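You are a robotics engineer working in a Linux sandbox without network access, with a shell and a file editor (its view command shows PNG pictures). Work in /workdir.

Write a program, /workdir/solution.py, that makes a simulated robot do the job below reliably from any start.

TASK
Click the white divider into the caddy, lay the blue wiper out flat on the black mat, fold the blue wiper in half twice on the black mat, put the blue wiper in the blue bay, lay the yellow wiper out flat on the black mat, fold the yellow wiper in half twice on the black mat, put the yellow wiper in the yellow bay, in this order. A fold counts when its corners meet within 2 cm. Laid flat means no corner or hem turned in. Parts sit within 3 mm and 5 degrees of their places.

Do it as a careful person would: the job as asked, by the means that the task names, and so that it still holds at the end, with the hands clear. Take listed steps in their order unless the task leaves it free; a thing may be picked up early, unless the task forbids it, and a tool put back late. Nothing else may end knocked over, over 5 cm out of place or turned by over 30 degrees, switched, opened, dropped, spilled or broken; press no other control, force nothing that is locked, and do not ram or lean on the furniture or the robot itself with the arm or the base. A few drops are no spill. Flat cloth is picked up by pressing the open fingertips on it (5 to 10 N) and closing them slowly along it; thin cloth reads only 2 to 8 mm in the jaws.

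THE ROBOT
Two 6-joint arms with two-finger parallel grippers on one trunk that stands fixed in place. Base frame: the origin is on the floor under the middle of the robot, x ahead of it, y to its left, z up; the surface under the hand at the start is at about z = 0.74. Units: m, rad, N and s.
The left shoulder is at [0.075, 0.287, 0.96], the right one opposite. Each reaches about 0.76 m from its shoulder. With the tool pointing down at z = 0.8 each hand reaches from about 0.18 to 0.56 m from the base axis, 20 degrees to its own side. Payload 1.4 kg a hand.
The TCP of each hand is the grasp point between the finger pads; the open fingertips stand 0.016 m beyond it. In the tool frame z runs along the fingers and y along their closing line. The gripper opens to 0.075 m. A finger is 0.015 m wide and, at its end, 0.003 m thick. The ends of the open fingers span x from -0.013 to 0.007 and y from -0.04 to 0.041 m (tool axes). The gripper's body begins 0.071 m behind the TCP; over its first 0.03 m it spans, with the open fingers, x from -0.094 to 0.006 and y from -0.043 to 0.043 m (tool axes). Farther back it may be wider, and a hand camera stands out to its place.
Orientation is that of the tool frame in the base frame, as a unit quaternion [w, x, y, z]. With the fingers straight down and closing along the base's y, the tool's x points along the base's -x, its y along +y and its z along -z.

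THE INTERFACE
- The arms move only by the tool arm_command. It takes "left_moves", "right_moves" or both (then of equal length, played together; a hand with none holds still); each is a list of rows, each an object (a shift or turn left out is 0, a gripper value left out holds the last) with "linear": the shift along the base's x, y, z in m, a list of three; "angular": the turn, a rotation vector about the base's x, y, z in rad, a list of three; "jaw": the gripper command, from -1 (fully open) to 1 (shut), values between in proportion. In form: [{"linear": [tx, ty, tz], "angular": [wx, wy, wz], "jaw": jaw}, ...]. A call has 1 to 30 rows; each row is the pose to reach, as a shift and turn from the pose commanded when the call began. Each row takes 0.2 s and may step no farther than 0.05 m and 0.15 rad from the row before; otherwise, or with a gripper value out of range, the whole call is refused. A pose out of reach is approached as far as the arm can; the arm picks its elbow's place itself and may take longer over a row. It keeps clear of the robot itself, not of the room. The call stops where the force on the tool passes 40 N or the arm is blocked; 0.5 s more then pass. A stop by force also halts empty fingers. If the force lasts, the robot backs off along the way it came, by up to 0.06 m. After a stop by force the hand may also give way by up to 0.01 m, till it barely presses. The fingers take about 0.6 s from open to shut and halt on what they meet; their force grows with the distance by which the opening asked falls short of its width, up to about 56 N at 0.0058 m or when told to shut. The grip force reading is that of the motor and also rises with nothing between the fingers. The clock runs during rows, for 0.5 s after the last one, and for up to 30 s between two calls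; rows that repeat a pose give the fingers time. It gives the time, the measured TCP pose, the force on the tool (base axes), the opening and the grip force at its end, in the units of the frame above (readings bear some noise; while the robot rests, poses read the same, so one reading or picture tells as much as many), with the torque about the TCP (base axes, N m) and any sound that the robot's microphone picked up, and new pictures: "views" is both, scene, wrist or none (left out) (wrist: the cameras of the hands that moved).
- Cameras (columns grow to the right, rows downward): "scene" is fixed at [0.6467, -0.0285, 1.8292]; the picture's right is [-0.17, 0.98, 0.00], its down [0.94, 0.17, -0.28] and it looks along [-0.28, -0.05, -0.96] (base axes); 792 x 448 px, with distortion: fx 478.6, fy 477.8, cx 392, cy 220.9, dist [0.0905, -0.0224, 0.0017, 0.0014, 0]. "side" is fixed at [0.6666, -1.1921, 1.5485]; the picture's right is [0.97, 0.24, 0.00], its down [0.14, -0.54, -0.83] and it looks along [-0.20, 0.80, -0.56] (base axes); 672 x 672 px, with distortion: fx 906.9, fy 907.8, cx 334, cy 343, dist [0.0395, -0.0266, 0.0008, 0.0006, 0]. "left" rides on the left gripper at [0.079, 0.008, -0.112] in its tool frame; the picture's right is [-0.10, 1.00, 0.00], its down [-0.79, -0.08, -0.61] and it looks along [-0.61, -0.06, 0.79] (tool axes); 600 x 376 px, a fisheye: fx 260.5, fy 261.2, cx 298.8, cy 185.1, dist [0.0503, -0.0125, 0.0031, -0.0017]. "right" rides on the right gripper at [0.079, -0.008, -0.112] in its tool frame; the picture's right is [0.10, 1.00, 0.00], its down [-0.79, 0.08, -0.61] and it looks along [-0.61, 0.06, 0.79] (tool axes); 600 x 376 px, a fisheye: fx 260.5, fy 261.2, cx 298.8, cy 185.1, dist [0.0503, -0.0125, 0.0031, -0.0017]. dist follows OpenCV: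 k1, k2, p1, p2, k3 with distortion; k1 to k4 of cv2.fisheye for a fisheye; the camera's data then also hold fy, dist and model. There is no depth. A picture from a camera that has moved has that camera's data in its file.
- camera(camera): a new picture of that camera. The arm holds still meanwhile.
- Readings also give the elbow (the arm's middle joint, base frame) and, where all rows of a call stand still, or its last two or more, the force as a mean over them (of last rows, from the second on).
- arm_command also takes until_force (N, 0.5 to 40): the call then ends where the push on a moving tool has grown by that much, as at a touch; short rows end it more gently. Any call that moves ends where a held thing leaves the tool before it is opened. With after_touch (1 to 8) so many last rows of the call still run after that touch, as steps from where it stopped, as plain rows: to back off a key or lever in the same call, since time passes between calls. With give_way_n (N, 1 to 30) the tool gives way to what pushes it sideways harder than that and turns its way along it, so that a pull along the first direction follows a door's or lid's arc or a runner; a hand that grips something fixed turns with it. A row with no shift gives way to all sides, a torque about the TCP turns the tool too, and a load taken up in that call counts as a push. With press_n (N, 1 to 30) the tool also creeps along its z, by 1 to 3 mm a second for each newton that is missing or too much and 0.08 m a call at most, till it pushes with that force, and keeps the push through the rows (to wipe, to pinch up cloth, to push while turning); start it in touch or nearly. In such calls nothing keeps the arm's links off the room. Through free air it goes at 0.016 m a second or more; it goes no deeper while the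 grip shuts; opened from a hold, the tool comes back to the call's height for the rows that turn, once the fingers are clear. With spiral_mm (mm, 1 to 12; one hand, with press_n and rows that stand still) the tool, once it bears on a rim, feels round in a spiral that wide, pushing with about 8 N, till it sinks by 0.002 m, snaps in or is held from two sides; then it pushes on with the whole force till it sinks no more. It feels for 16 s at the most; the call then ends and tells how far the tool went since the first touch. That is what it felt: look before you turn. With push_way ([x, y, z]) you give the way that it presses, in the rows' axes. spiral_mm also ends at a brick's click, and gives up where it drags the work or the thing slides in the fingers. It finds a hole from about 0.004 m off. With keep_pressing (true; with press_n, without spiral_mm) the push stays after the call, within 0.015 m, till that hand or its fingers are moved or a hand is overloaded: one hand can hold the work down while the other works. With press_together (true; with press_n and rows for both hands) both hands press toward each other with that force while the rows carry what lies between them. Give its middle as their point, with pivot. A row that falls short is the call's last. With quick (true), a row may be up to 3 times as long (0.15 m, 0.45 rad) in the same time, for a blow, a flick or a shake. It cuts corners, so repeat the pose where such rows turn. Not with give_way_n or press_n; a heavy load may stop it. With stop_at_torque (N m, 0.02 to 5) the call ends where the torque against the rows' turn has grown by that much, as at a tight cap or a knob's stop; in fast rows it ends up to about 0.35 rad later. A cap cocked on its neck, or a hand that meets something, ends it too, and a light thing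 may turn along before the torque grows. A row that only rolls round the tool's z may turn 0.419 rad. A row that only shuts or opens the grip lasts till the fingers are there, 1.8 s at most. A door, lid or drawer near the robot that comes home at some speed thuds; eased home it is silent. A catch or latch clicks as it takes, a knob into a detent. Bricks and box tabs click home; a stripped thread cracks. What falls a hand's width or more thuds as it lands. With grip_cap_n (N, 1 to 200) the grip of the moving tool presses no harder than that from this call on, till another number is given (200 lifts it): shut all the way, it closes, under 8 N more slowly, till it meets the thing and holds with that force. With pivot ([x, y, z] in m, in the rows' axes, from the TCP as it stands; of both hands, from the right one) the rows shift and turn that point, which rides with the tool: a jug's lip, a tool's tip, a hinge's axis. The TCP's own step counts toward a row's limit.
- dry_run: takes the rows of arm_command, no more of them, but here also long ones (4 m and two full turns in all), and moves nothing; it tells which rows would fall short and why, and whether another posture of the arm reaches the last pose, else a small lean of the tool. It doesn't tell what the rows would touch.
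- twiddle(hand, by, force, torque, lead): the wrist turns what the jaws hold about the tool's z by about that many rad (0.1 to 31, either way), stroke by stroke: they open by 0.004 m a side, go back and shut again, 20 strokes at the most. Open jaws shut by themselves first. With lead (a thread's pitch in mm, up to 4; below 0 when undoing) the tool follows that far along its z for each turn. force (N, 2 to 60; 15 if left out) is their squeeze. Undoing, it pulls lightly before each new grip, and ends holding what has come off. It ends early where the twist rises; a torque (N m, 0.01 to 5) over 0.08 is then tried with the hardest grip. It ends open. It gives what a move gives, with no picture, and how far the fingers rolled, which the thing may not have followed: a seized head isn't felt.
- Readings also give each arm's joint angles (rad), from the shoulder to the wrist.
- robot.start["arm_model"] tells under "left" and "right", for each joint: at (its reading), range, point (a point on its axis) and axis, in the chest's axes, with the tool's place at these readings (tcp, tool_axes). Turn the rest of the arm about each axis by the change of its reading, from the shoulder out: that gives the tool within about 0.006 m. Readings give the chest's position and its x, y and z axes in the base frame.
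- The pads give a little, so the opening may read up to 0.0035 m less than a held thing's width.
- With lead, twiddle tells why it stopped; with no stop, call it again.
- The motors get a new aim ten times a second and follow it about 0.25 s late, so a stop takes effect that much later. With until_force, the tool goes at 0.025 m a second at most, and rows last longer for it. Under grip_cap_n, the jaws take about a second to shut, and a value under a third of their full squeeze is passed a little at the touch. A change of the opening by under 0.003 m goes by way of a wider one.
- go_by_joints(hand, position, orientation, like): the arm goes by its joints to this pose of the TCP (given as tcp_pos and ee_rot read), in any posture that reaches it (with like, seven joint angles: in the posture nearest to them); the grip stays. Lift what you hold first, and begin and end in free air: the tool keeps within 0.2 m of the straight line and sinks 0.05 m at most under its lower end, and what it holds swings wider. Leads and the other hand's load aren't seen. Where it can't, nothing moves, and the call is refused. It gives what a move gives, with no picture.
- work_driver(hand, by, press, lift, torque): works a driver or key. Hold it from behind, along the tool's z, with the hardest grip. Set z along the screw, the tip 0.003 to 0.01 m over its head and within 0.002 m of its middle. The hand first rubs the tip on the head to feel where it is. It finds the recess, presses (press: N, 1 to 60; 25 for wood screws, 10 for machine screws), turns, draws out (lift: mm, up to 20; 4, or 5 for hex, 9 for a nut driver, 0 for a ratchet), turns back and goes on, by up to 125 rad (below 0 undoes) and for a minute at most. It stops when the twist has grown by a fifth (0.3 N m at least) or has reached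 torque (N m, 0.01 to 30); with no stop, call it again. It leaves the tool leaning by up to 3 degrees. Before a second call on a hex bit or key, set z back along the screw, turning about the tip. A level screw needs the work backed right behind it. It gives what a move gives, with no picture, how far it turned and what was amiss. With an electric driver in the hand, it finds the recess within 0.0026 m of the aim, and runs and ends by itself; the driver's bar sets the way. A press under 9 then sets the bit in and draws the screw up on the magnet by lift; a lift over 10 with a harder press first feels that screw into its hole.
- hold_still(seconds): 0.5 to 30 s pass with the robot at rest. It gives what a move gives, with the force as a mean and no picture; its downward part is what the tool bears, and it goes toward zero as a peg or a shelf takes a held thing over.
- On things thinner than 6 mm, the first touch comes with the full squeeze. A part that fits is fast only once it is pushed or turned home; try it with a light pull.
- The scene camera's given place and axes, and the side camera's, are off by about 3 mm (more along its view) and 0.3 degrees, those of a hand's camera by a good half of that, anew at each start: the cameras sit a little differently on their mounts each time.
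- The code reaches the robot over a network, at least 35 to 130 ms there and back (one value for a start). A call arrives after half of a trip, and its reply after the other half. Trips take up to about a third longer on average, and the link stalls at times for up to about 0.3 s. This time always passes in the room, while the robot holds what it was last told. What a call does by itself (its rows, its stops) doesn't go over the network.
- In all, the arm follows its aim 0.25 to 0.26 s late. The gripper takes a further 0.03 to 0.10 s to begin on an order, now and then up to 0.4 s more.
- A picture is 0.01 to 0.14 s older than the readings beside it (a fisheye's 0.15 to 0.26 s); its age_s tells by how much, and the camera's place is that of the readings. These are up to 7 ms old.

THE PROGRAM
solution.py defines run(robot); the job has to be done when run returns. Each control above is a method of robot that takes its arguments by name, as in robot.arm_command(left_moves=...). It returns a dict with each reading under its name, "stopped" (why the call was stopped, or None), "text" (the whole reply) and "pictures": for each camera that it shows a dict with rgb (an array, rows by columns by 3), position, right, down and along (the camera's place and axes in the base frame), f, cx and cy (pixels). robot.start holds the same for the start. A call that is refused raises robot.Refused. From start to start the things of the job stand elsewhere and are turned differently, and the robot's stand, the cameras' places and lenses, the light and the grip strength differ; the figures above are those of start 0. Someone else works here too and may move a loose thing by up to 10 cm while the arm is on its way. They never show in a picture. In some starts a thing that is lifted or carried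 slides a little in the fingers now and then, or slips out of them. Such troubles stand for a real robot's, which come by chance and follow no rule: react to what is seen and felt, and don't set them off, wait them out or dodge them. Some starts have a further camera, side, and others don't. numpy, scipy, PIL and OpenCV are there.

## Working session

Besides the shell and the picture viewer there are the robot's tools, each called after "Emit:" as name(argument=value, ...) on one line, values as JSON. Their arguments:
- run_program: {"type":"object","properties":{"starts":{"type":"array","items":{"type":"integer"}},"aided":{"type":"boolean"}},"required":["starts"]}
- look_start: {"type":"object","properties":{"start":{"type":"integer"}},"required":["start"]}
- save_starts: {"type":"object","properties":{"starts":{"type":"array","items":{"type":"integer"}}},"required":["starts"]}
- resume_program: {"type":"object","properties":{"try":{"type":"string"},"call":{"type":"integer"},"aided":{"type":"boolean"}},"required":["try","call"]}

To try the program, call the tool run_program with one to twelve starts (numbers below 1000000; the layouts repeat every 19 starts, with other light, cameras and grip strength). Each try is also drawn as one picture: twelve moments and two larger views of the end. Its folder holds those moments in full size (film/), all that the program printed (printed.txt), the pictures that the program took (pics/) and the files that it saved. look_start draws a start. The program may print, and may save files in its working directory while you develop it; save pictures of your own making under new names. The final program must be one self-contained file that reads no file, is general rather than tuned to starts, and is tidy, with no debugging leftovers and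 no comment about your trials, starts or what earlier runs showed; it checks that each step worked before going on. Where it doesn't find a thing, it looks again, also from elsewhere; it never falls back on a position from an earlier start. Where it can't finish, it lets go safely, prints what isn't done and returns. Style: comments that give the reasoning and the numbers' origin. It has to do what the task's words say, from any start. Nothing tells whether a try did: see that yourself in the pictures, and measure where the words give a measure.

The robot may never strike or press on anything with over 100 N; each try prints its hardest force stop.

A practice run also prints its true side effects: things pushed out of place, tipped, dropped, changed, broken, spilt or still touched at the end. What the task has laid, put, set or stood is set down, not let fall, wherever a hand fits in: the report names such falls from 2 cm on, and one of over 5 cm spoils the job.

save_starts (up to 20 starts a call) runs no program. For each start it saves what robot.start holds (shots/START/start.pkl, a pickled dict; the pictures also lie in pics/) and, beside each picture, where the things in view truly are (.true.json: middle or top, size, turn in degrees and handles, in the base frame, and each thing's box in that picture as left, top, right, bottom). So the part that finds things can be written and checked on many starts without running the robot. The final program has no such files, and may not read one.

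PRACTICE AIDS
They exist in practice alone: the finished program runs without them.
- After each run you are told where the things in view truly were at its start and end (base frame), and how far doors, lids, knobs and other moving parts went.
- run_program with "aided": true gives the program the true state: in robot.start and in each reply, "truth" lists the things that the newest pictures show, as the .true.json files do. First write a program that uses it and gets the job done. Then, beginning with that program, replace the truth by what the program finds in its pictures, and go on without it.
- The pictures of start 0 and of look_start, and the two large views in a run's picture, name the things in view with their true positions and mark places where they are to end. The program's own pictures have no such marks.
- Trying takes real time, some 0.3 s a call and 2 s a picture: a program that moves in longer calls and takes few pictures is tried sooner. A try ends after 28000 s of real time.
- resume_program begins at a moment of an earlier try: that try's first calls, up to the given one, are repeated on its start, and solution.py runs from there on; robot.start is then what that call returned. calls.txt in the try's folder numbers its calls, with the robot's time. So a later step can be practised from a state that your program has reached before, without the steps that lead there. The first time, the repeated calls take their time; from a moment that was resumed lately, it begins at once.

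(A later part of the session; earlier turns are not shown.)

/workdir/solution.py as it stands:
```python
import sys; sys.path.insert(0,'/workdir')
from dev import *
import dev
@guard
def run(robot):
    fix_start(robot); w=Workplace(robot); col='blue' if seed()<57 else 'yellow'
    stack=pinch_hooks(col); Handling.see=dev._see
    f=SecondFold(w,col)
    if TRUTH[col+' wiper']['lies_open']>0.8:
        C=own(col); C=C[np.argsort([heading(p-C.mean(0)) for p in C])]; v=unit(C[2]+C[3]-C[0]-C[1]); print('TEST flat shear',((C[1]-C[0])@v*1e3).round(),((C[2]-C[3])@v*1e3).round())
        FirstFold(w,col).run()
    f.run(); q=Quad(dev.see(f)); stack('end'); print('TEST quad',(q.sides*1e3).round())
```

```bash
cd /workdir; cat dev.py; cat lg; cat mock.py | head -60
```

```text
"""Development layer: loads the parts, logs to log.txt, keeps the truth."""
import glob, time, os, re, builtins, pickle, traceback
for _f in sorted(glob.glob('/workdir/parts/*.py')): exec(compile(open(_f).read(),_f,'exec'))
A=np.array
np.set_printoptions(suppress=True,linewidth=200,precision=4)
_log=None
def print(*a):
    global _log
    if _log is None: _log=open('log.txt','w')
    builtins.print(*a,file=_log,flush=True)
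TRUTH={}
class Spy:
    def __init__(s,robot): s.r=robot; s.start=robot.start; s.Refused=robot.Refused; s.n=0; s.t=robot.start.get('t',0); s.keep(robot.start)
    def keep(s,r):
        for x in r.get('truth',[]): TRUTH[x['name']]=x
    def __getattr__(s,name):
        def f(**kw):
            t0=time.time(); r=getattr(s.r,name)(**kw); s.n+=1; s.keep(r)
            if name=='arm_command':
                who='/'.join(x.name for x in traceback.extract_stack()[:-1] if x.name not in('play','g','<module>','_run_code','_run_module_as_main','run','move'))[-26:]
                o=''
                for h in HANDS:
                    if h+'_moves' in kw: o+=' | %s %s F%s gap %.1f g%.0f'%(h[0],r[h+'_tcp_pos'],r.get(h+'_mean force',r[h+'_force']),r[h+'_finger_gap']*1e3,r[h+'_grasp_force'])
                print('#%d %s t%.0f(+%.1f)'%(s.n,who,r['t'],r['t']-s.t)+o); s.t=r['t']
                for l in r['text'].split('\n'):
                    if not l.startswith(('t:','left_','right_','chest','left joints','right joints','stops so far')): print('      >>',l[:170])
            return r
        return f
_learn=Hand.learn
def learn(s,tip,turn,e,sp):
    g=s.error(tip,turn); _learn(s,tip,turn,e,sp); n=s.error(tip,turn)
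    print('   look',s.name[0],np.degrees(n[:3]).round(1),(n[3:]*1e3).round(1),'change',np.degrees(n[:3]-g[:3]).round(1),((n-g)[3:]*1e3).round(1),'sd %.1f'%(np.sqrt(np.diag(sp)[3:].max())*1e3))
Hand.learn=learn
def guard(f):
    def g(robot):
        try: f(Spy(robot))
        except Exception: print(traceback.format_exc()); builtins.print('EXC')
    return g
def seed(): return int(re.search(r'start(\d+)',os.getcwd()).group(1))
def own(name): return A(TRUTH[name+' wiper']['own_corners'])
def show(n):
    t=TRUTH.get(n+' wiper')
    if t: print('   TRUTH',n,t['own_corners'],t['lies_open'],t['top_z'])
_n=[0]
def save(im,label=''):
    im=np.ascontiguousarray(np.clip(im,0,255).astype(np.uint8)); cv2.putText(im,label,(4,im.shape[0]-6),0,0.45,(255,255,255),1)
    _n[0]+=1; cv2.imwrite('s%03d.png'%_n[0],im[:,:,::-1]); print('SNAP',_n[0],label)
def snap(c,name,label='',mid=None,r=(0.27,0.3),res=0.0016):
    m=A(TRUTH['black mat']['top'] if mid is None else mid)
    v=TopView(c,m[:2]-r,m[:2]+r,0.744,res); im=np.clip(v.rgb,0,255).astype(np.uint8)
    for i,p in enumerate(own(name)):
        q=tuple(np.round(v.cell(p)).astype(int)); cv2.circle(im,q,2,(255,0,0),-1); cv2.putText(im,str(i),q,0,0.45,(255,255,255),1)
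    save(im,label); show(name)
def tipview(c,label=''): save(cv2.resize(c['rgb'][60:240,190:410],None,fx=1.5,fy=1.5,interpolation=cv2.INTER_CUBIC),label)
def true_arms(robot):
    if 'arm_model' not in robot.start: robot.start['arm_model']=pickle.load(open('/workdir/shots/%d/start.pkl'%(seed()%19),'rb'))['arm_model']
    a=Arms(robot)
    if 'black mat' not in TRUTH: a.picture('scene')
    m=A(TRUTH['black mat']['top']); k=at(TRUTH['wiper caddy']['centre'],0.744)
    a.landmarks=lambda eye:np.vstack([edge_points(rectangle(m,.43,.4,0),False,0,0.008),edge_points(rectangle(m+[.107,-.024,-.003],.714,1.192,0),True,0,0.015)]+[edge_points(rectangle(k+[s*.095,0,0],.151,.152,0),True,1,0.005) for s in(1,-1)])
    return a,m
def d_park(a,names=HANDS):
    a.move({n:(A([0.18,0.53*SIDE[n],0.93]),tool(45*SIDE[n])) for n in names},speed=0.2,views='scene'); a.settle(names); return a.picture('scene')
def d_mask(f,name):
    v=(f[...,2]-f[...,0])/(f[...,2]+f[...,0]+20); return v>0.25 if name=='blue' else v<-0.38
def d_inward(c,name,p,r=0.03):
    v=TopView(c,p[:2]-r,p[:2]+r,p[2],0.001); d=v.points[d_mask(v.rgb,name)]-p; return heading(d[norm(d,axis=1)<r].mean(0))
def d_spot(p,diag,yaw,gap,m=0.01):
    y=toward(yaw+90); return A(p)+sum(e*(m+gap/2*abs(y@e)) for e in(toward(diag+45),toward(diag-45)))
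def d_yaw(a,h,pts,cands):
    def cost(y):
        c=0
        for p,turn in pts:
            t=a.hand[h].least_tilt(p,y+turn); c+=1000 if t is None else t+0.1*abs(wrap(y+turn-a.hand[h].bearing(p)))
        return c
    return min(cands,key=cost)
def d_line(a,h,p,q,y0,y1,n=5,t0=0,t1=0): return [a.hand[h].pose(mix(p,q,k/n),mix(y0,y1,k/n),mix(t0,t1,k/n)) for k in range(1,n+1)]
def d_pinch(a,G,gap,F=7,n=3,pics=False,hover=0.07):
    """G: hand -> (tip on the surface, yaw[, tilt])"""
    P={h:a.hand[h].pose(*g) for h,g in G.items()}
    a.move({h:a.hand[h].pose(p+hover*UP,*yaw_and_tilt(R)) for h,(p,R) in P.items()},gap=gap,rest=1,views='wrist'); a.settle(P); [a.look(h) for h in P]
    a.move({h:[(p+.015*UP,R),(p+.002*UP,R)] for h,(p,R) in P.items()},speed=0.06)
    a.stay(P,[None]*5,press_n=F,views='wrist' if pics else None)
    if pics: [tipview(a.picture(h),'press %d'%(gap*1e3)) for h in P]
    a.stay(P,list(np.linspace(gap,0,n+1)[1:]),press_n=F,views='wrist' if pics else None)
    if pics: [tipview(a.picture(h),'shut %.1f'%(a.gap(h)*1e3)) for h in P]
def must(ok):
    if not ok: raise Trouble('short')
def d_down(a,P,gap,F,hover=0.07):
    must(a.move({h:a.hand[h].pose(p+hover*UP,*yaw_and_tilt(R)) for h,(p,R) in P.items()},gap=gap,rest=1,views='wrist')); a.settle(P); [a.look(h) for h in P]
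    for h in P: P[h]=a.hand[h].pose(P[h][0],*yaw_and_tilt(P[h][1]))
    must(a.move({h:[(p+.015*UP,R),(p+.002*UP,R)] for h,(p,R) in P.items()},speed=0.06))
    a.stay(P,[None]*4,press_n=F)
def d_slide(a,G,F=3,gap=0.01):
    """G: hand -> (point, yaw, shift)"""
    P={h:a.hand[h].pose(at(g[0],0.744),g[1]) for h,g in G.items()}
    d_down(a,P,gap,F)
    a.move({h:(a.where(h)[0]+G[h][2],a.where(h)[1]) for h in G},speed=0.04,press_n=F); a.rise(G,0.07)
def d_shut(a,names,gap,F=7,shift=None,n=4):
    if shift is None: a.stay(names,[gap/2,0,0],press_n=F)
    else: a.play({h:[(a.commanded[h][0]+shift[h]*min(k/n,1),a.commanded[h][1],gap*max(1-k/n,0)) for k in range(1,n+3)] for h in names},press_n=F)
def d_fold1(a,name,yaw0,gap,mg=0.014,tilt=36,H=0.8,zend=0.008,over=0.0):
    C=own(name); C=C[np.argsort([heading(p-C.mean(0)) for p in C])] # near-right, far-right, far-left, near-left
    u=unit(at(C[1]+C[2]-C[0]-C[3],0)); v=np.cross(UP,u); mid=at(C.mean(0),0.744); P={}; sh={}; inner={}
    for h,i in(('left',2),('right',1)):
        s=SIDE[h]; yaw=heading(u)-yaw0*s; p=at(d_spot(C[i],heading(-u-s*v),yaw,gap,mg),0.744); P[h]=a.hand[h].pose(p,yaw)
        y=toward(yaw+90); y=y*np.sign(y@(-u-1.01*s*v)); sh[h]=y*gap/2; inner[h]=p+sh[h]
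    d_down(a,P,gap,7); d_shut(a,HANDS,gap,shift={h:sh[h]*0.6 for h in HANDS}); print('TEST gaps',a.gap('left'),a.gap('right'))
    W={h:[] for h in HANDS}
    for h in HANDS:
        d=(inner[h]-mid)@u; base=inner[h]-d*u+SIDE[h]*v*0.006; y,t=yaw_and_tilt(P[h][1])
        for k in range(1,9):
            th=np.pi*k/8; W[h].append(a.hand[h].pose(base+u*(d*np.cos(th)-over*k/8)+UP*(H*d*np.sin(th)+zend*k/8),y,mix(t,tilt,k/8)))
    must(a.move({h:W[h][:4] for h in W},speed=0.1,views='wrist')); [save(a.picture(h)['rgb'][:260,100:500]) for h in HANDS]
    must(a.move({h:W[h][4:] for h in W},speed=0.1,rest=1,views='both')); [tipview(a.picture(h)) for h in HANDS]; sideview(a,name)
    return u,v,{h:W[h][-1] for h in W}
def sideview(a,name,r=130):
    c=a.picture('side'); u,v=project(c,own(name).mean(0)).astype(int); save(cv2.resize(c['rgb'][max(v-r,0):v+r//2,max(u-r,0):u+r],None,fx=1.5,fy=1.5)); show(name)
def d_frame(name):
    C=own(name); C=C[np.argsort([heading(p-C.mean(0)) for p in C])]
    u=unit(at(C[1]+C[2]-C[0]-C[3],0)); return C,u,np.cross(UP,u),at(C.mean(0),0.744)
def d_laydown(a,E,way,L,name,pics=True,clear=0.02,drag=0.02,zend=0.004):
    """E: hand -> end pose on the surface"""
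    def seq(*ws): return {h:[a.hand[h].pose(p-way*s+UP*z,*yaw_and_tilt(R)) for s,z in ws] for h,(p,R) in E.items()}
    must(a.move(seq((L+drag,L+clear)),speed=0.08,rest=4,views='wrist' if pics else None))
    if pics: [save(a.picture(h)['rgb'][:260,150:450]) for h in E]; sideview(a,name)
    must(a.move(seq((L+drag-0.02,L-0.01),(drag,0.012),(0,zend)),speed=0.07,views='wrist' if pics else None))
    if pics: [save(a.picture(h)['rgb'][:260,100:500]) for h in E]; show(name)
def spread(name,l=''):
    C=own(name); print('TEST',l,'spread %.0f'%(max(norm((p-q)[:2]) for p in C for q in C)*1e3),((C-C[0])*1e3).round().astype(int).tolist(),'top',TRUTH[name+' wiper']['top_z'])
def d_fold2(a,name,back=0.07,gap=0.07,F=8,hold=0.008,way=-1,zend=0.006,h='right',tilt=0,roll=0,drag=0.02):
    C=own(name); C=C[np.argsort(C[:,1])]; r,l=C[:2].mean(0),C[2:].mean(0); v=unit(at(l-r,0)); u=np.cross(v,UP); C=own(name)
    sg=np.sign(((l+r)/2-A(TRUTH[name+' wiper']['centre']))@u)
    p=at((l+r)/2-sg*u*back,0.746); P={h:a.hand[h].pose(p,heading(u),tilt)}
    d_down(a,P,gap,F); a.stay(P,[gap*2/3,gap/3,hold,hold],press_n=F,views='wrist'); save(a.picture(h)['rgb'][:260,150:450],'%g %g %.1f'%(back,F,a.gap(h)*1e3))
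    print('TEST',back,gap,F,'gap',a.gap(h),a.reply[h+'_grasp_force'],'moved',((own(name)-C)@v*1e3).round())
    L=0.1425-gap/2+0.005; a.rise(P,L+0.025,speed=0.08)
    e=p+way*v*0.05; d_laydown(a,{h:(e,P[h][1])},way*v,L,name,clear=0.025,zend=zend,drag=drag); spread(name,'laid')
    return e,u,v,P[h][1]
def d_strip(name):
    """centre, unit along the strip, unit from crease to hems"""
    C=own(name); j=1+np.argmin(norm(C[1:]-C[0],axis=1)); p=(C[0]+C[j])/2; q=(C.sum(0)-C[0]-C[j])/2
    v=unit(at(p-q,0)); u=np.cross(v,UP); u=u*np.sign(((p+q)/2-A(TRUTH[name+' wiper']['centre']))@u)
    return at((p+q)/2-u*0.07,0.746),v,u
def pairs(name,l=''):
    C=own(name); j=1+np.argmin(norm(C[1:]-C[0],axis=1)); k=[i for i in(1,2,3) if i!=j]; print('TEST',l,'pairs',((C[0]-C[j])*1e3).round(),((C[k[0]]-C[k[1]])*1e3).round(),'top',TRUTH[name+' wiper']['top_z'])
def d_turn(a,name,to,ang,F=3):
    c,v,u=d_strip(name); v=v*np.sign(v[1]); R=lambda k:Rotation.from_euler('z',ang*k,degrees=True)
    pos=lambda h,k: mix(c,at(to,0.746),k)+R(k).apply(SIDE[h]*v*0.115)
    yaw={h:a.hand[h].bearing(pos(h,0.5))-ang/2 for h in HANDS}
    P={h:a.hand[h].pose(pos(h,0),yaw[h],10) for h in HANDS}; d_down(a,P,0.03,F)
    dz={h:a.where(h)[0][2]-0.746 for h in HANDS}
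    a.move({h:[a.hand[h].pose(pos(h,k)+dz[h]*UP,yaw[h]+ang*k,10) for k in np.arange(1,7)/6] for h in HANDS},speed=0.06,press_n=F); a.rise(HANDS,0.07)
def d_fold2b(a,name,gap=0.05,hold=0.007,F=8,mg=0.014,tilt=26,way=-1,taut=0.004,zend=0.006,drag=0.02):
    c,v,u=d_strip(name); u=u*np.sign(u[1]); v=v*np.sign(v[0]); C=own(name)
    def see(l): save(np.hstack([a.picture(h)['rgb'][5:235,225:375]*1.5 for h in HANDS]),l); print('TEST',l,a.gap('left'),a.gap('right'),a.reply['left_grasp_force'],a.reply['right_grasp_force'],own(name)[:,2],((own(name)-C)@v*1e3).round())
    P={h:a.hand[h].pose(c+SIDE[h]*u*(0.07-mg),heading(-SIDE[h]*u),tilt) for h in HANDS}
    d_down(a,P,gap,F); a.stay(HANDS,[gap*0.7,0.02],press_n=F,views='wrist'); see('20'); a.stay(HANDS,[hold,hold],press_n=F,views='wrist'); see('shut')
    L=0.1425-gap/2+0.005
    def go(z,d=0,dy=0): return {h:(p+UP*z+d*v+SIDE[h]*u*dy,R) for h,(p,R) in P.items()}
    a.move({h:[go(0.02)[h],go(L+0.025,0,taut)[h]] for h in HANDS},speed=0.08,rest=3,views='wrist'); see('up')
    d_laydown(a,go(0,way*0.05,taut),way*v,L,name,pics=False,clear=0.025,zend=zend,drag=drag); sideview(a,name); spread(name,'laid')
    return go(zend,way*0.05,taut),way*v
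def d_lay2(a,E,way,L,roll=0,drag=0.02,zend=0.006,clear=0.03,zdrag=0.014):
    ax=np.cross(UP,way)
    def seq(*ws): return {h:[(p-way*s+UP*z,Rotation.from_rotvec(ax*np.radians(r))*R) for s,z,r in ws] for h,(p,R) in E.items()}
    must(a.move(seq((L+drag,L+clear,0)),speed=0.1,rest=4,views='wrist')); print('TEST hang',own('blue')[:,2])
    must(a.move(seq((L+drag-0.02,L-0.01,roll*0.2),(drag,zdrag,roll),(0,zend,roll)),speed=0.07,views='wrist'))
def d_foldE(a,name,gap=0.04,hold=0.004,F=12,mg=0.016,me=0.014,tilt=22,taut=0.002,roll=0,x0=0.36):
    c,v,u=d_strip(name); u=u*np.sign(u[1]); v=v*np.sign(v[0]); C=own(name); held=np.argsort(C@v)[:2]; free=np.argsort(C@v)[2:]
    def see(l,w=100): save(np.hstack([a.picture(h)['rgb'][40:250,300-w:300+w]*1.4 for h in HANDS]),l); print('TEST',l,a.gap('left'),a.gap('right'),a.reply['left_grasp_force'],a.reply['right_grasp_force'],own(name).tolist())
    p0=c-v*(0.14-me-gap/2)
    P={h:a.hand[h].pose(p0+SIDE[h]*u*(0.07-mg),heading(-SIDE[h]*u),tilt) for h in HANDS}
    d_down(a,P,gap,F); a.stay(HANDS,[gap*0.7,gap*0.35,hold,hold],press_n=F,views='wrist'); see('shut')
    L=0.285-me-gap
    def go(*ws): return {h:[(p+UP*z+(x-p0[0])*v+SIDE[h]*u*taut,Rotation.from_rotvec(u*np.radians(r))*R) for x,z,r in ws] for h,(p,R) in P.items()}
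    must(a.move(go((p0[0],0.02,0),(x0+0.04,L*0.7,0),(x0-0.03,L+0.035,0)),speed=0.1,rest=4,views='wrist')); see('hang')
    must(a.move(go((x0-0.02,L,0),(x0+0.14,L-0.125,0)),speed=0.07,rest=2,views='wrist')); see('half',200,['right'])
    e=own(name)[free].mean(0); xe=p0[0]+(e-p0)@v+me+gap; du=(e-p0)@u+0.07; print('TEST xe',xe,du)
    P={h:(p+du*u,R) for h,(p,R) in P.items()}
    must(a.move(go((xe+0.04,L-0.145,roll/2),(xe+0.005,0.04,roll),(xe-0.004,0.025,roll)),speed=0.06,rest=2,views='wrist')); see('over',200)
    must(a.move(go((xe,0.008,roll)),speed=0.04,rest=2,views='wrist')); see('down',200)
    a.stay(HANDS,[0.015,0.03,0.04,0.05],views='wrist'); see('open',200)
    a.rise(HANDS,0.06,speed=0.06,views='wrist'); see('off',200); spread(name,'free')
def runno(): return int(re.search(r'(\d+)_start',os.getcwd()).group(1))
def d_foldA(a,name,gap=0.072,hold=0.004,holdc=0.003,F=12,mg=0.024,tilt=28,taut=0.0,off=0.0,sg=1,n=3,x0=0.41,free=True):
    c,v,u=d_strip(name); u=u*np.sign(u[1]); v=v*np.sign(v[0]); C=own(name)
    def see(l,w=70): save(np.hstack([a.picture(h)['rgb'][5:235,300-w:300+w]*1.4 for h in HANDS]),l); print('TEST',l,a.gap('left'),a.gap('right'),a.reply['left_grasp_force'],a.reply['right_grasp_force'],own(name)[:,2],((own(name)-C)@v*1e3).round(),((own(name)-C)@u*1e3).round())
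    P={h:a.hand[h].pose(c+v*off+SIDE[h]*u*(0.07-mg),heading(-SIDE[h]*u),tilt) for h in HANDS}
    d_down(a,P,gap,F); a.stay(HANDS,list(np.linspace(gap,0.02,n+1)[1:]),press_n=F,views='wrist'); see('20')
    a.play({h:[(*a.commanded[h],g)]*2 for h,g in(('left',holdc),('right',hold))},press_n=F,views='wrist'); see('shut')
    def go(*ws): return {h:[(p+UP*z+(x-c[0])*v+SIDE[h]*u*taut,R) for x,z in ws] for h,(p,R) in P.items()}
    for k in range(2):
        if a.move(go((c[0],0.03),(c[0],0.15),(x0-sg*0.09,0.155)),speed=0.08,rest=4,views='wrist'): break
    see('hang')
    a.move(go((x0-sg*0.09,0.135),(x0+sg*0.08,0.012),(x0+sg*0.09,0.006)),speed=0.07,views='wrist'); spread(name,'laid'); save(a.picture('right')['rgb'][60:260,60:540]*1.3)
    if not free: return
    a.move({h:(a.where(h)[0]+0.006*UP,a.where(h)[1]) for h in HANDS},gap=0.03,rest=2)
< truncated lines 199-319 >
...ANDS if l in pics else HANDS[:1])]
        if l in pics: save(np.hstack([c['rgb'][r[0]:r[1],300-w:300+w]*1.3 for c in cs]),l)
    def held(s): both(s,'held'); pairs(col,'held %s'%[(round(s.arms.gap(h)*1e3,1),round(s.arms.squeeze(h))) for h in HANDS])
    C0=[0]
    def mv(l): print('TEST moved',l,((own(col)-C0[0])*1e3).round().astype(int).tolist())
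    def strip(s): pairs(col,'strip'); C0[0]=own(col)
    HOOK.update({'in':lambda s:both(s,'in'),'traced':lambda s:(both(s,'traced'),mv('traced')),'held':held,'strip':strip,'hung':lambda s:(save(s.arms.picture('right')['rgb'][20:330,60:400]*1.4,'hung'),print('TEST hung',((own(col)-s.arms.where('right')[0])*1e3).round().astype(int).tolist())),'down':lambda s:(both(s,'down'),spread(col,'down'))})

def over_hooks(col,pics=('held','down','open')):
    def pic(s,l):
        c=s.arms.picture('right')
        if l in pics: save(cv2.resize(c['rgb'][80:250,215:385]*1.4,None,fx=1.5,fy=1.5),l)
    def rel(s,l): print('TEST',l,[(round(s.arms.gap(h)*1e3,1),round(s.arms.squeeze(h))) for h in HANDS],((own(col)+s.bench.mat-TRUTH['black mat']['top']-s.arms.where('right')[0])[O[0]]*1e3).round().astype(int).tolist())
    O=[np.arange(4)]
    def strip(s):
        C=own(col); far=np.argsort(-C[:,0]); lo=far[:2][np.argmin(C[far[:2],2])]; up=far[:2].sum()-lo
        nb=lambda i,j:[k for k in((i+1)%4,(i-1)%4) if k!=j][0]
        O[0]=A([lo,up,nb(up,lo),nb(lo,up)]); D=C[O[0]]; print('TEST upper-lower far',((D[1]-D[0])*1e3).round(),'near',((D[2]-D[3])*1e3).round())
    def stack(l):
        C=own(col)[O[0]]; print('TEST',l,'spread %.0f'%(max(norm(p-q) for p in C for q in C)*1e3),((C-C[0])*1e3).round().astype(int).tolist()[1:],'top',TRUTH[col+' wiper']['top_z'])
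    HOOK.update(strip=strip,hung=lambda s:(pic(s,'hung'),rel(s,'hung')),half=lambda s:rel(s,'half'),held=lambda s:(pic(s,'held'),rel(s,'held')),down=lambda s:(pic(s,'down'),rel(s,'down')),open=lambda s:(pic(s,'open'),stack('open')),free=lambda s,c,h:h=='right' and 'free' in pics and save(c['rgb'][20:280,180:520]*1.3,'free'))
    return stack

def pinch_hooks(col,pics=('ruck','held','hung')):
    O=[np.arange(4),0]
    def pic(s,l):
        c=s.arms.picture('right')
        if l in pics: save(c['rgb'][20:280,200:400]*1.4 if l in('hung','down') else cv2.resize(c['rgb'][70:240,235:365]*1.4,None,fx=1.5,fy=1.5),l)
    G=lambda s:' '.join('%.1f/%.0f'%(s.arms.gap(h)*1e3,s.arms.squeeze(h)) for h in HANDS)
    def strip(s):
        C=own(col); far=np.argsort(-C[:,0]); lo=far[:2][np.argmin(C[far[:2],2])]; up=far[:2].sum()-lo
        nb=lambda i,j:[k for k in((i+1)%4,(i-1)%4) if k!=j][0]
        O[0]=A([lo,up,nb(up,lo),nb(lo,up)]); D=O[1]=C[O[0]]; print('TEST upper-lower far',((D[1]-D[0])*1e3).round(),'near',((D[2]-D[3])*1e3).round())
    def mv(s,l): pic(s,l); print('TEST',l,G(s),'moved',((own(col)[O[0]]-O[1])[:,:2]*1e3).round().astype(int).tolist())
    def stack(l):
        C=own(col)[O[0]]; print('TEST',l,'spread %.0f'%(max(norm(p-q) for p in C for q in C)*1e3),((C-C[0])*1e3).round().astype(int).tolist()[1:],'top',TRUTH[col+' wiper']['top_z'])
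    HOOK.update(strip=strip,ruck=lambda s:mv(s,'ruck'),held=lambda s:mv(s,'held'),hung=lambda s:(pic(s,'hung'),stack('hung '+G(s))),down=lambda s:(pic(s,'down'),stack('down')))
    return stack

def order(col,way):
    """corner indices: lower-far, upper-far, upper-held, lower-held; way: rough direction of the fold"""
    C=own(col); far=np.argsort(-C@way); lo=far[:2][np.argmin(C[far[:2],2])]; up=far[:2].sum()-lo
    nb=lambda i,j:[k for k in((i+1)%4,(i-1)%4) if k!=j][0]
    return A([lo,up,nb(up,lo),nb(lo,up)])
def d_single(f,h='right',way=(0,-1,0),inset=0.035,bite=0.036,hold=0.002,F=12,pitch=45,over=0.004,zend=0.012,pics=True,slack=0.0,iron=0):
    a=f.arms; col=f.colour; H=f.hand[h]; quad=Quad(_see(f)); e=f.bench.mat-TRUTH['black mat']['top']; O=order(col,A(way)); C=own(col)[O]+e
    N=at(C[2:].mean(0),MAT_Z); u=unit(at(C[:2].mean(0)-N,0)); v=np.cross(UP,u); v*=np.sign((quad.middle-N)@v); B=A([u,v,UP]).T; mm=lambda x:(x@B*1e3).round().astype(int).tolist()
    print('TEST upper-lower far',mm(C[1]-C[0]),'held',mm(C[2]-C[3]))
    def stack(l):
        D=own(col)[O]+e; print('TEST',l,'%.1f/%.0f'%(a.gap(h)*1e3,a.squeeze(h)),'spread %.0f'%(max(norm(p-q) for p in D for q in D)*1e3),mm(D-D[0])[1:],'moved',mm(D[0]-C[0])[:2],'top',TRUTH[col+' wiper']['top_z'])
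    def rel(l): print('TEST',l,'%.1f/%.0f'%(a.gap(h)*1e3,a.squeeze(h)),mm(own(col)[O][2:]+e-a.where(h)[0]))
    def pic(l,wide=False):
        c=a.picture(h)
        if pics: save(c['rgb'][0:300,100:500]*1.3 if wide else cv2.resize(c['rgb'][80:250,215:385]*1.4,None,fx=1.5,fy=1.5),l)
    end=N+u*min((C[2:]-N)@u); pin=end+u*bite+v*inset+PLY*UP; yaw=min((heading(u)+90,heading(u)-90),key=lambda y:abs(wrap(y-H.bearing(pin)))); yaw=wrap(yaw)
    tilt=H.least_tilt(pin-u*0.03,yaw); print('TEST yaw',round(yaw),'tilt',tilt,pin)
    g=Scoop(pin,heading(-u),yaw,tilt,bite); f.tighten=lambda n:None
    f.scoop({h:g},hold,F); pic('held'); rel('held')
    r=WIPER_SIDE/2-bite-slack
    def P(far,th,lift=0.0,ah=0.0): return H.leaning(far+v*inset-u*(WIPER_SIDE/2+r*np.cos(np.radians(th))-ah)+UP*(r*np.sin(np.radians(th))+lift),lean(tool(yaw),heading(u),pitch*max(th-90,0)/90))
    far=at(C[:2].mean(0),MAT_Z)
    f.carry({h:[P(far,th) for th in(12,35,60,90)]},speed=0.07,views='wrist'); a.settle([h]); c=a.look(h)
    rel('half'); far=at((own(col)[O]+e)[:2].mean(0),MAT_Z)
    f.carry({h:[P(far,120,0.003,over/3),P(far,150,0.006,over),P(far,170,0.008,over+slack),P(far,180,zend,over+slack)]},speed=0.06,views='wrist'); pic('down',True); stack('down')
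    p,R=a.commanded[h]; y=R.apply([0,1,0]); y*=np.sign(y@u)
    a.play({h:[(p+(-y*0.5+u*0.5)*gp,R,gp) for gp in(0.012,0.024,0.036,0.036)]},views='wrist'); pic('open'); stack('open')
    def low(l):
        k=at(own(col).mean(0)+e,MAT_Z); a.move({h:(k-v*0.01-u*0.03+UP*0.035,tool(yaw,30))},gap=0.075,views='wrist'); a.settle([h]); c=a.look(h); x,y=project(c,k-u*0.05).astype(int)
        save(cv2.resize(c['rgb'][max(y-90,0):y+30,x-140:x+140]*1.3,None,fx=2,fy=2),l); stack(l)
    a.rise([h],0.04); low('off')
    if iron:
        k=at(own(col)[O[0]]+e,MAT_Z)+v*0.025; R=tool(yaw,H.least_tilt(k,yaw) or 0)
        a.move({h:[(k-u*0.05+UP*0.04,R),(k-u*0.05+UP*0.018,R),(k-u*0.012+UP*0.016,R)]},gap=0.0,speed=0.06); a.stay([h],[None]*8,press_n=iron); stack('pressed'); a.rise([h],0.04); low('ironed')
    q=Quad(f.see()); stack('end'); print('TEST quad',(q.sides*1e3).round())

class Strip:
    """truth-based helper for strip experiments"""
    def __init__(s,f,way=(1,0,0)):
        s.f=f; s.a=f.arms; s.col=f.colour; s.quad=Quad(_see(f)); s.e=f.bench.mat-TRUTH['black mat']['top']; s.O=order(s.col,A(way)); s.C=C=s.now()
        N=at(C[2:].mean(0),MAT_Z); s.u=u=unit(at(C[:2].mean(0)-N,0)); v=np.cross(UP,u); s.v=v*np.sign((s.quad.middle-N)@v); s.B=A([u,s.v,UP]).T; s.N=N+u*min((C[2:]-N)@u)
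        print('TEST upper-lower far',s.mm(C[1]-C[0]),'held',s.mm(C[2]-C[3]))
    def now(s): return own(s.col)[s.O]+s.e
    def mm(s,x): return (x@s.B*1e3).round().astype(int).tolist()
    def G(s): return ' '.join('%.1f/%.0f'%(s.a.gap(h)*1e3,s.a.squeeze(h)) for h in HANDS)
    def stack(s,l):
        D=s.now(); print('TEST',l,s.G(),'spread %.0f'%(max(norm(p-q) for p in D for q in D)*1e3),s.mm(D-D[0])[1:],'moved',s.mm(D[0]-s.C[0])[:2],'top',TRUTH[s.col+' wiper']['top_z'])
    def rel(s,l,h): print('TEST',l,s.G(),s.mm(s.now()[2:]-s.a.where(h)[0]))
    def pic(s,l,h='right',wide=True,c=None):
        c=c or s.a.picture(h); save(c['rgb'][0:300,120:480]*1.3 if wide else cv2.resize(c['rgb'][80:250,215:385]*1.4,None,fx=1.5,fy=1.5),l)
def d_regrip(f,inset,bite=0.03,tl=26,tr=40,over=0.0,deep=0.024,zend=0.014):
    S=Strip(f); a=f.arms; u,v=S.u,S.v; an=heading(u); L,R=f.hand['left'],f.hand['right']; W=0.141; half=WIPER_SIDE/2
    f.scoop({'left':Scoop(S.N+u*bite+v*(W-inset)+PLY*UP,an+180,an-90,tl,bite)},0,10); S.pic('held','left'); S.rel('held','left')
    far=at(S.C[:2].mean(0),MAT_Z)-u*0.07; TL=tool(an-90,tl); TR=tool(an+90,tr)
    a.rise(['left'],0.02,speed=0.06)
    f.carry({'left':[L.leaning(far+v*(W-inset)-u*b+UP*z,TL) for b,z in((half+0.05,0.13),(half,half-bite+0.015))]},speed=0.07)
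    p=far-u*half+UP*(half-bite)
    a.travel({'right':R.leaning(p-v*0.06+UP*0.03-u*0.05,tool(an+45,tr))},gap=0.07,views='wrist'); S.pic('look',c=a.look('right')); S.rel('up','left')
    k=S.now()[2:].mean(0); g=k+v*0.026-UP*deep; g=g+u*((p-g)@u)*0.5
    must(a.move({'right':[R.leaning(g-v*0.05+UP*0.02,TR),R.leaning(g,TR)]},speed=0.08,views='wrist')); S.pic('in'); S.rel('in','right')
    a.stay(['right'],[0.04,0.02,0,0],views='wrist'); S.pic('shut'); S.rel('shut','right')
    d=norm(S.now()[2:].mean(0)-a.where('right')[0])/2**0.5
    def path(far,*st): return {'left':[L.leaning(far+v*(W-inset)+u*(x-bite+0.004)+UP*z,TL) for x,z in st],'right':[R.leaning(far+v*cy+u*(x-cz)+UP*z,TR) for x,z in st]}
    cy=cz=d
    f.carry(path(far,(-half+0.04,half-bite+0.01)),speed=0.06,views='wrist'); S.pic('level',c=a.look('right')); a.look('left'); S.rel('level','right')
    r=S.now()[2:].mean(0)-a.where('right')[0]; cy,cz=-r@v,r[2]; far=at(S.now()[:2].mean(0),MAT_Z)
    f.carry(path(far,(over-0.055,0.09),(over-0.01,0.04),(over,zend)),speed=0.06,views='wrist'); S.pic('down'); S.stack('down')
    a.play({h:[(p+u*g/2,T,g) for g in(0.015,0.03,0.045,0.045)] for h,(p,T) in a.commanded.items()},views='wrist'); S.pic('open'); S.stack('open')
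    a.rise(HANDS,HOVER); q=Quad(f.see()); S.stack('end'); print('TEST quad',(q.sides*1e3).round())

def pinch_hooks(col,pics=('seed','wide','ruck')):
    O=[np.arange(4),0]; L=['',[]]
    def pic(c,l):
        if l in pics: save(c['rgb'][20:280,200:400]*1.4 if l in('hung','down') else cv2.resize(c['rgb'][70:240,235:365]*1.4,None,fx=1.5,fy=1.5),l)
    G=lambda s:' '.join('%.1f/%.0f'%(s.arms.gap(h)*1e3,s.arms.squeeze(h)) for h in HANDS)
    def strip(s):
        O[0]=order(col,A([1,0,0])); D=O[1]=own(col)[O[0]]; print('TEST upper-lower far',((D[1]-D[0])*1e3).round(),'near',((D[2]-D[3])*1e3).round())
    def off(s,c,h,al,lm):
        if h=='right': pic(c,L[0])
        L[1].append('%s %.1f/%.1f (len %.0f z %.0f roll %.1f yaw %.0f)'%(h[0],-(al.min()+al.max())*500,lm*1e3,np.ptp(al)*1e3,(c['hand'][0][2]-MAT_Z)*1e3,SIDE[h]*np.degrees(c['hand'][1].apply([0,1,0])[2]),yaw_and_tilt(c['hand'][1])[0]+90*SIDE[h]))
        if h=='right': print('TEST off',L[0],*L[1]); L[1]=[]
    def mv(s,q,l): L[0]=l; [s.off_middle(h,q) for h in HANDS]; print('TEST',l,G(s),'moved',((own(col)[O[0]]-O[1])[:,:2]*1e3).round().astype(int).tolist()); L[0]=''
    def stack(l):
        C=own(col)[O[0]]; print('TEST',l,'spread %.0f'%(max(norm(p-q) for p in C for q in C)*1e3),((C-C[0])*1e3).round().astype(int).tolist()[1:],'top',TRUTH[col+' wiper']['top_z'])
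    HOOK.update(strip=strip,off=off,seed=lambda s,q:mv(s,q,'seed'),wide=lambda s,q:mv(s,q,'wide'),ruck=lambda s,q:mv(s,q,'ruck'),held=lambda s,q:mv(s,q,'held'),hung=lambda s:(pic(s.arms.picture('right'),'hung'),stack('hung '+G(s))))
    return stack
#!/bin/bash
# lg first last [height] [regex] [lines]: sheet + short log
cd /workdir; date +%T; D=""; G=(); for n in $(seq -f %03g $1 $2); do D="$D $(ls -d runs/${n}_*)"; G+=("runs/${n}_*/s[0-9]*.png"); done
python3 sn.py 1950 ${3:-260} "${G[@]}"
for d in $D; do echo "== ${d#runs/} $(tail -1 $d/calls.txt | cut -d' ' -f1-3)"; grep -E "${4:->>|Trouble|Error|TEST|line }" $d/log.txt | grep -v 'TEST still\|raise Tr\|dev.py", line 36\|in need' | sed 's/^TEST //; s/^ *//; s/out of reach, approached as far as the arm can//; s/File "\/workdir\/parts\///' | cut -c1-${W:-170}; done | head -${5:-70}
"""Offline smoke test: python3 mock.py [case index] [start number]; the world never changes."""
import sys,os,pickle,importlib.util,numpy as np,cv2,glob
from scipy.spatial.transform import Rotation as Ro
sys.path.insert(0,'/workdir'); import dev; from dev import *; from builtins import print
k=int(sys.argv[1]) if len(sys.argv)>1 else 0
s,c,T,b=pickle.load(open('/workdir/tmp/cases.pkl','rb'))[k]; s=int(s)
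nxt=max(int(os.path.basename(d)[:3]) for d in glob.glob('/workdir/runs/[0-9]*'))+1
d='/workdir/tmp/%03d_start%d'%(nxt,s); os.system('rm -rf /workdir/tmp/*_start*'); os.makedirs(d); os.chdir(d)
st=pickle.load(open('/workdir/shots/%d/start.pkl'%(s%19),'rb'))
if len(sys.argv)>2: # draw a blue rectangle: x,y,length,width,angle
    x,y,l,w,an=map(float,sys.argv[2].split(',')); im=c['rgb'].copy(); im[morph(d_mask(im,'blue'),cv2.MORPH_DILATE,2)&(np.arange(im.shape[1])>400)]=(140,170,150)
    R=rectangle(A([x,y,.745]),l,w,an); cv2.fillConvexPoly(im,(project(c,R)*16).astype(np.int32),(50,100,170),shift=4); c=dict(c,rgb=im); T['blue wiper']['own_corners']=R.tolist()
class Mock:
    Refused=RuntimeError
    def __init__(m): m.start=dict(st,truth=list(T.values())); m.r=dict(st); m.n=0
    def pic(m,n):
        if n not in HANDS: return dict(c) if n=='scene' else dict(st['pictures'].get(n,c))
        def pose(r): w,x,y,z=r[n+'_ee_rot']; return A(r[n+'_tcp_pos']),Ro.from_quat([x,y,z,w])
        c0=st['pictures'][n]; (p0,R0),(p,R)=pose(st),pose(m.r); D=R*R0.inv(); o=dict(c0,position=p+D.apply(c0['position']-p0),**{a:D.apply(c0[a]) for a in('right','down','along')})
        v,u=np.mgrid[:376,:600]; x=(u-o['cx'])/o['f']; y=(v-o['cy'])/o['fy']; r=np.hypot(x,y)+1e-9; t=np.linspace(0,1.5,99); K=o['dist']; th=np.interp(r,t*(1+K[0]*t**2+K[1]*t**4+K[2]*t**6+K[3]*t**8),t)
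        ray=(np.sin(th)*x/r)[...,None]*o['right']+(np.sin(th)*y/r)[...,None]*o['down']+np.cos(th)[...,None]*o['along']
        o['rgb']=sample(c['rgb'],project(c,o['position']+ray*((0.743-o['position'][2])/np.minimum(ray[...,2],-0.05))[...,None])); return o
    def out(m,P): m.n+=1; assert m.n<int(os.environ.get('N',70)),'ENOUGH'; return dict(m.r,pictures={n:m.pic(n) for n in P},stopped=None,text='',truth=list(T.values()))
    def camera(m,camera): return m.out([camera])
    def arm_command(m,views=None,**kw):
        H=[h for h in HANDS if h+'_moves' in kw]; assert len({len(kw[h+'_moves']) for h in H})==1
        for h in H:
            M=kw[h+'_moves']; assert len(M)<=30; l=np.zeros(3); Q=Ro.identity()
            for r in M:
                S=Ro.from_rotvec(r['angular']); assert norm(r['linear']-l)<=0.05 and (S*Q.inv()).magnitude()<=0.15,'step'; l=A(r['linear']); Q=S
                if 'jaw' in r: m.r[h+'_finger_gap']=max((1-r['jaw'])*0.0375,0.002); m.r[h+'_grasp_force']=10*(r['jaw']>0.7)
            w,x,y,z=m.r[h+'_ee_rot']; x,y,z,w=(Q*Ro.from_quat([x,y,z,w])).as_quat(); m.r[h+'_ee_rot']=[w,x,y,z]; m.r[h+'_tcp_pos']=(m.r[h+'_tcp_pos']+l).round(4).tolist()
        return m.out((H if views in('wrist','both') else [])+(['scene'] if views in('scene','both') else []))
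sp=importlib.util.spec_from_file_location('sol','/workdir/solution.py'); mod=importlib.util.module_from_spec(sp); sp.loader.exec_module(mod); t0=time.time(); mod.run(Mock())
os.system("grep -E 'TEST|Error|line ' log.txt | grep -v still | cut -c1-150 | tail -%s"%os.environ.get('T',8)); print('mock done %.0fs'%(time.time()-t0))
```

```bash
cd /workdir; cat parts/50_divider.py
```

```text
# ----------------------------------------------------------------------------------------------
# The divider: a 3 mm plate on two feet, with a grip bar on the middle of its upper edge.
# ----------------------------------------------------------------------------------------------

PLATE_HEIGHT, BAR_HEIGHT, FOOT_OFFSET = 0.054, 0.062, 0.055


def whiteness(rgb):
    """Higher on the divider, even in the hand's shadow, than on the table or the mat."""
    red, green, blue = np.moveaxis(np.log(rgb + 15), -1, 0)
    return green + 2 * np.minimum(red - green, 0.05) - 2 * np.maximum(np.abs(red - blue) - 0.3, 0)


def find_bar(cam, bench, ruled_out=()):
    """The top of the standing divider's 80 by 14 mm bar and its heading, or None."""
    def streak(view):
        white = whiteness(view.rgb)
        free = morph(view.seen, cv2.MORPH_ERODE, round(0.012 / view.pitch))
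        free &= ~morph(coloured(view.rgb), cv2.MORPH_DILATE, round(0.006 / view.pitch))
        free &= depth_inside(bench.table, view.points) > 0.04
        free &= depth_inside(bench.caddy_outline(), view.points) < 0  # its lettering would match
        for place in ruled_out:
            free &= norm(view.points - place, axis=-1) > 0.04

        def score(mean):
            sides = [mean(white, (0.018, 0.003), ahead, 0.004 * side)
                     - mean(white, (0.018, 0.005), ahead, 0.012 * side)
                     for ahead in (-0.029, -0.01, 0.01, 0.029) for side in (1, -1)]
            ends = [sum(mean(white, (0.01, 0.003), 0.033 * end, 0.004 * side)
                        - mean(white, (0.008, 0.003), 0.044 * end, 0.005 * side)
                        for side in (1, -1)) / 2 for end in (1, -1)]
            return free * np.maximum(sides + 2 * ends, 0).prod(0) ** (1 / 12)
        return score

    view = TopView(cam, BENCH_LOW, BENCH_HIGH, TABLE_Z + BAR_HEIGHT - 0.001, 0.003)
    top, angle, _ = seek(view, streak(view), range(-90, 90, 9))
    view = TopView(cam, top - 0.07, top + 0.07, top[2], 0.001)
    top, angle, contrast = seek(view, streak(view), angle + np.arange(-7, 7.1))
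    print("TEST bar", top, angle, contrast)
    return (top, angle) if contrast > 0.2 else None


def find_plate(cam, middle, angle, reach=0.012, least=0.27):
    """The middle of the divider's lower edge and its heading, from a guess at both, or None.

    The rear foot lies straight under the hand's camera, out of the hand's shadow. It tells the
    place along the plate; the plate's upper edge above it tells the place across, and the turn.
    """
    foot = middle - toward(angle) * FOOT_OFFSET
    low, high = (TopView(cam, foot - reach - 0.025, foot + reach + 0.025, foot[2] + z, 0.0004)
                 for z in (0.002, PLATE_HEIGHT))
    white, light = whiteness(low.rgb), np.log(high.rgb[..., 0] + 15)

    def score(mean):
        lugs = [mean(white, (0.004, 0.005), 0.0055 * end, 0.009 * side)
                - mean(white, (0.004, 0.005), 0.0105 * end, 0.009 * side)
                for end in (1, -1) for side in (1, -1)]
        ridge = [mean(light, (0.016, 0.003), ahead) - mean(light, (0.016, 0.002), ahead, aside)
                 for ahead in (-0.008, 0.008) for aside in (-0.003, 0.003)]
        near = norm((low.points - foot)[..., :2], axis=-1) < reach
        return near * np.maximum(lugs + ridge, 0).prod(0) ** (1 / 8)

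    foot, angle, contrast = seek(low, score, angle + np.arange(-6, 6.1, 1))
    print("TEST plate", (at(foot + toward(angle) * FOOT_OFFSET, middle[2]) - middle) * 1e3, angle, contrast)
    return (at(foot + toward(angle) * FOOT_OFFSET, middle[2]), angle) if contrast > least else None


class DividerStep:
    """The right hand stands the divider between the ribs in the middle of the caddy's sides."""

    GRIP_DEPTH = 0.028  # the pads still cover the 16 mm bar after it has slid by a centimetre
    CARRY_HEIGHT = 0.056  # 20 mm over the caddy's rim
    GAP = 0.036

    def __init__(self, work):
        self.work, self.arms, self.bench = work, work.arms, work.bench
        self.hand = work.arms.hand["right"]
        self.ruled_out = []
        self.in_hand = self.level = None

    def run(self):
        for _ in range(6):
            try:
                self.pick_up(*self.locate())
                self.seat()
                self.let_go()
                return self.check()
            except Trouble as trouble:
                print(f"Divider: {trouble}; starting over.")
                self.put_aside()
        raise Trouble("the divider is not clicked in")

    def locate(self):
        """The middle of the divider's foot and its heading, as seen from close above."""
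        self.bench.find_caddy(self.work.overview())
        for cam in self.work.viewpoints("right"):
            found = find_bar(cam, self.bench, self.ruled_out)
            if found:
                break
        top, angle = need(found, "it is nowhere to be seen standing")
        bearing = self.hand.bearing(top)
        found = at(top, self.bench.ground(top)), bearing + wrap(angle - bearing, 180)
        self.ruled_out = self.ruled_out[-1:] + [top]
        for height in (0.05, 0.012):
            over = self.hand.pose(found[0] + (BAR_HEIGHT + height) * UP, found[1])
            need(self.arms.travel({"right": over}, gap=self.GAP, views="wrist"), "out of reach")
            found = need(find_plate(self.arms.look("right"), *found, 0.018), "it is not there")
        self.ruled_out = []
        return found

    def pick_up(self, foot, angle):
        arms, grip = self.arms, foot + (BAR_HEIGHT - self.GRIP_DEPTH) * UP
        turn = self.hand.pose(grip + self.CARRY_HEIGHT * UP, angle)[1]
        need(arms.move({"right": (grip, turn)}, speed=0.05, rest=1), "the hand was blocked")
        arms.stay(["right"], [0.025, 0.016, 0, 0, 0], views="wrist")
        need(0.01 < arms.gap("right") < 0.017, "the fingers missed its bar")
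        cam = arms.look("right")
        foot, angle = find_plate(cam, foot, angle) or (foot, angle)
        tip, turn = cam["hand"]
        self.in_hand = turn.inv().apply(foot - tip)
        self.level = tool(0, yaw_and_tilt(turn)[1])
        arms.move({"right": (tip + self.CARRY_HEIGHT * UP, turn)}, speed=0.08, views="wrist")
        self.see_held(arms.look("right"))

    def held_foot(self, pose=None):
        tip, turn = pose or self.arms.where("right")
        return tip + turn.apply(self.in_hand)

    def pose_for(self, foot, angle):
        turn = Rotation.from_euler("z", angle, degrees=True) * self.level
        return foot - turn.apply(self.in_hand), turn

    def see_held(self, cam):
        """Where the held divider's foot is. Askew by 5 degrees, it would show 4 mm aside."""
        need(self.arms.gap("right") > 0.01, "it slipped out")
        held, angle = self.held_foot(cam["hand"]), yaw_and_tilt(cam["hand"][1])[0]
        foot, _ = need(find_plate(cam, held, angle, least=0.15), "it has slid in the fingers")
        slid = (foot - held) @ toward(angle)  # the pads leave it no play across
        need(abs(slid) < 0.005, "it has slid in the fingers")
        return held + slid * toward(angle)

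    def seat(self):
        """Line it up by the caddy's own edges, feel for both slots, and press it home."""
        arms, bench = self.arms, self.bench
        goal = at(bench.caddy, CADDY_RIM_Z + 0.014)
        angle = max((wrap(bench.caddy_angle + s) for s in (90, -90)),
                    key=lambda a: self.hand.posture(*self.pose_for(goal, a))[0] - a / 1000)
        high = self.pose_for(at(goal, TABLE_Z + self.CARRY_HEIGHT), angle)
        for _ in range(3):
            need(arms.move({"right": high}, speed=0.1, views="wrist"), "the way was blocked")
            for looks_left in range(5, -1, -1):
                cam = arms.look("right", bench.caddy_landmarks)
                need(cam["located"], "the caddy is not where it was")
                miss = goal - self.see_held(cam)
                if norm(miss[:2]) < 0.001 or not looks_left:
                    break
                tip, turn = arms.commanded["right"]
                arms.glide({"right": (tip + miss, high[1] * cam["hand"][1].inv() * turn)},
                           views="wrist")
            if self.press_home():
                return
        raise Trouble("it does not go into the slots")

    def press_home(self):
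        arms, heard = self.arms, ""
        for rows, options in ((7, dict(press_n=4)), (10, dict(press_n=15, spiral_mm=5))):
            arms.stay(["right"], [None] * rows, **options)
            heard += arms.heard()
        if self.held_foot()[2] > CADDY_FLOOR_Z + 0.012 and not heard:
            return False  # still on the rim, where a harder push would only skew it
        arms.stay(["right"], [None] * 8, press_n=20)
        print("TEST depth", self.held_foot()[2] - CADDY_FLOOR_Z, heard, arms.heard())
        return "snap" in heard + arms.heard() or self.held_foot()[2] < CADDY_FLOOR_Z + 0.001

    def let_go(self):
        """Take the push off first, or the hand would drop as its fingers open."""
        tip, turn = self.arms.commanded["right"]
        self.arms.play({"right": [(tip + 0.003 * UP, turn, gap)
                                  for gap in (None, None, 0.02, 0.04, 0.04)]})
        self.arms.rise(["right"], 0.045, speed=0.08, views="wrist")
        self.in_hand = None

    def check(self):
        cam = self.arms.look("right", self.bench.caddy_landmarks)
        angle = yaw_and_tilt(self.arms.where("right")[1])[0]
        foot, angle = need(find_plate(cam, self.bench.caddy, angle), "it is not in its slots")
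        need(norm(foot - self.bench.caddy) < 0.005
             and abs(wrap(angle - self.bench.caddy_angle - 90, 180)) < 5, "it sits askew")

    def put_aside(self):
        """Stand a divider that is still in the hand on the mat, where nothing is in its way."""
        arms = self.arms
        if self.in_hand is not None and arms.gap("right") > 0.01:
            spot = at(mix(self.bench.mat, self.hand.base, 0.2), MAT_Z)
            arms.rise(["right"], TABLE_Z + 0.08 - self.held_foot()[2], speed=0.08, rest=1)
            arms.move({"right": [self.pose_for(spot + z * UP, 0) for z in (0.08, 0.025)]},
                      speed=0.08)
            arms.stay(["right"], [None] * 15, press_n=5)  # this also rights it in the fingers
        if arms.gap("right") < 0.02:
            self.let_go()
```

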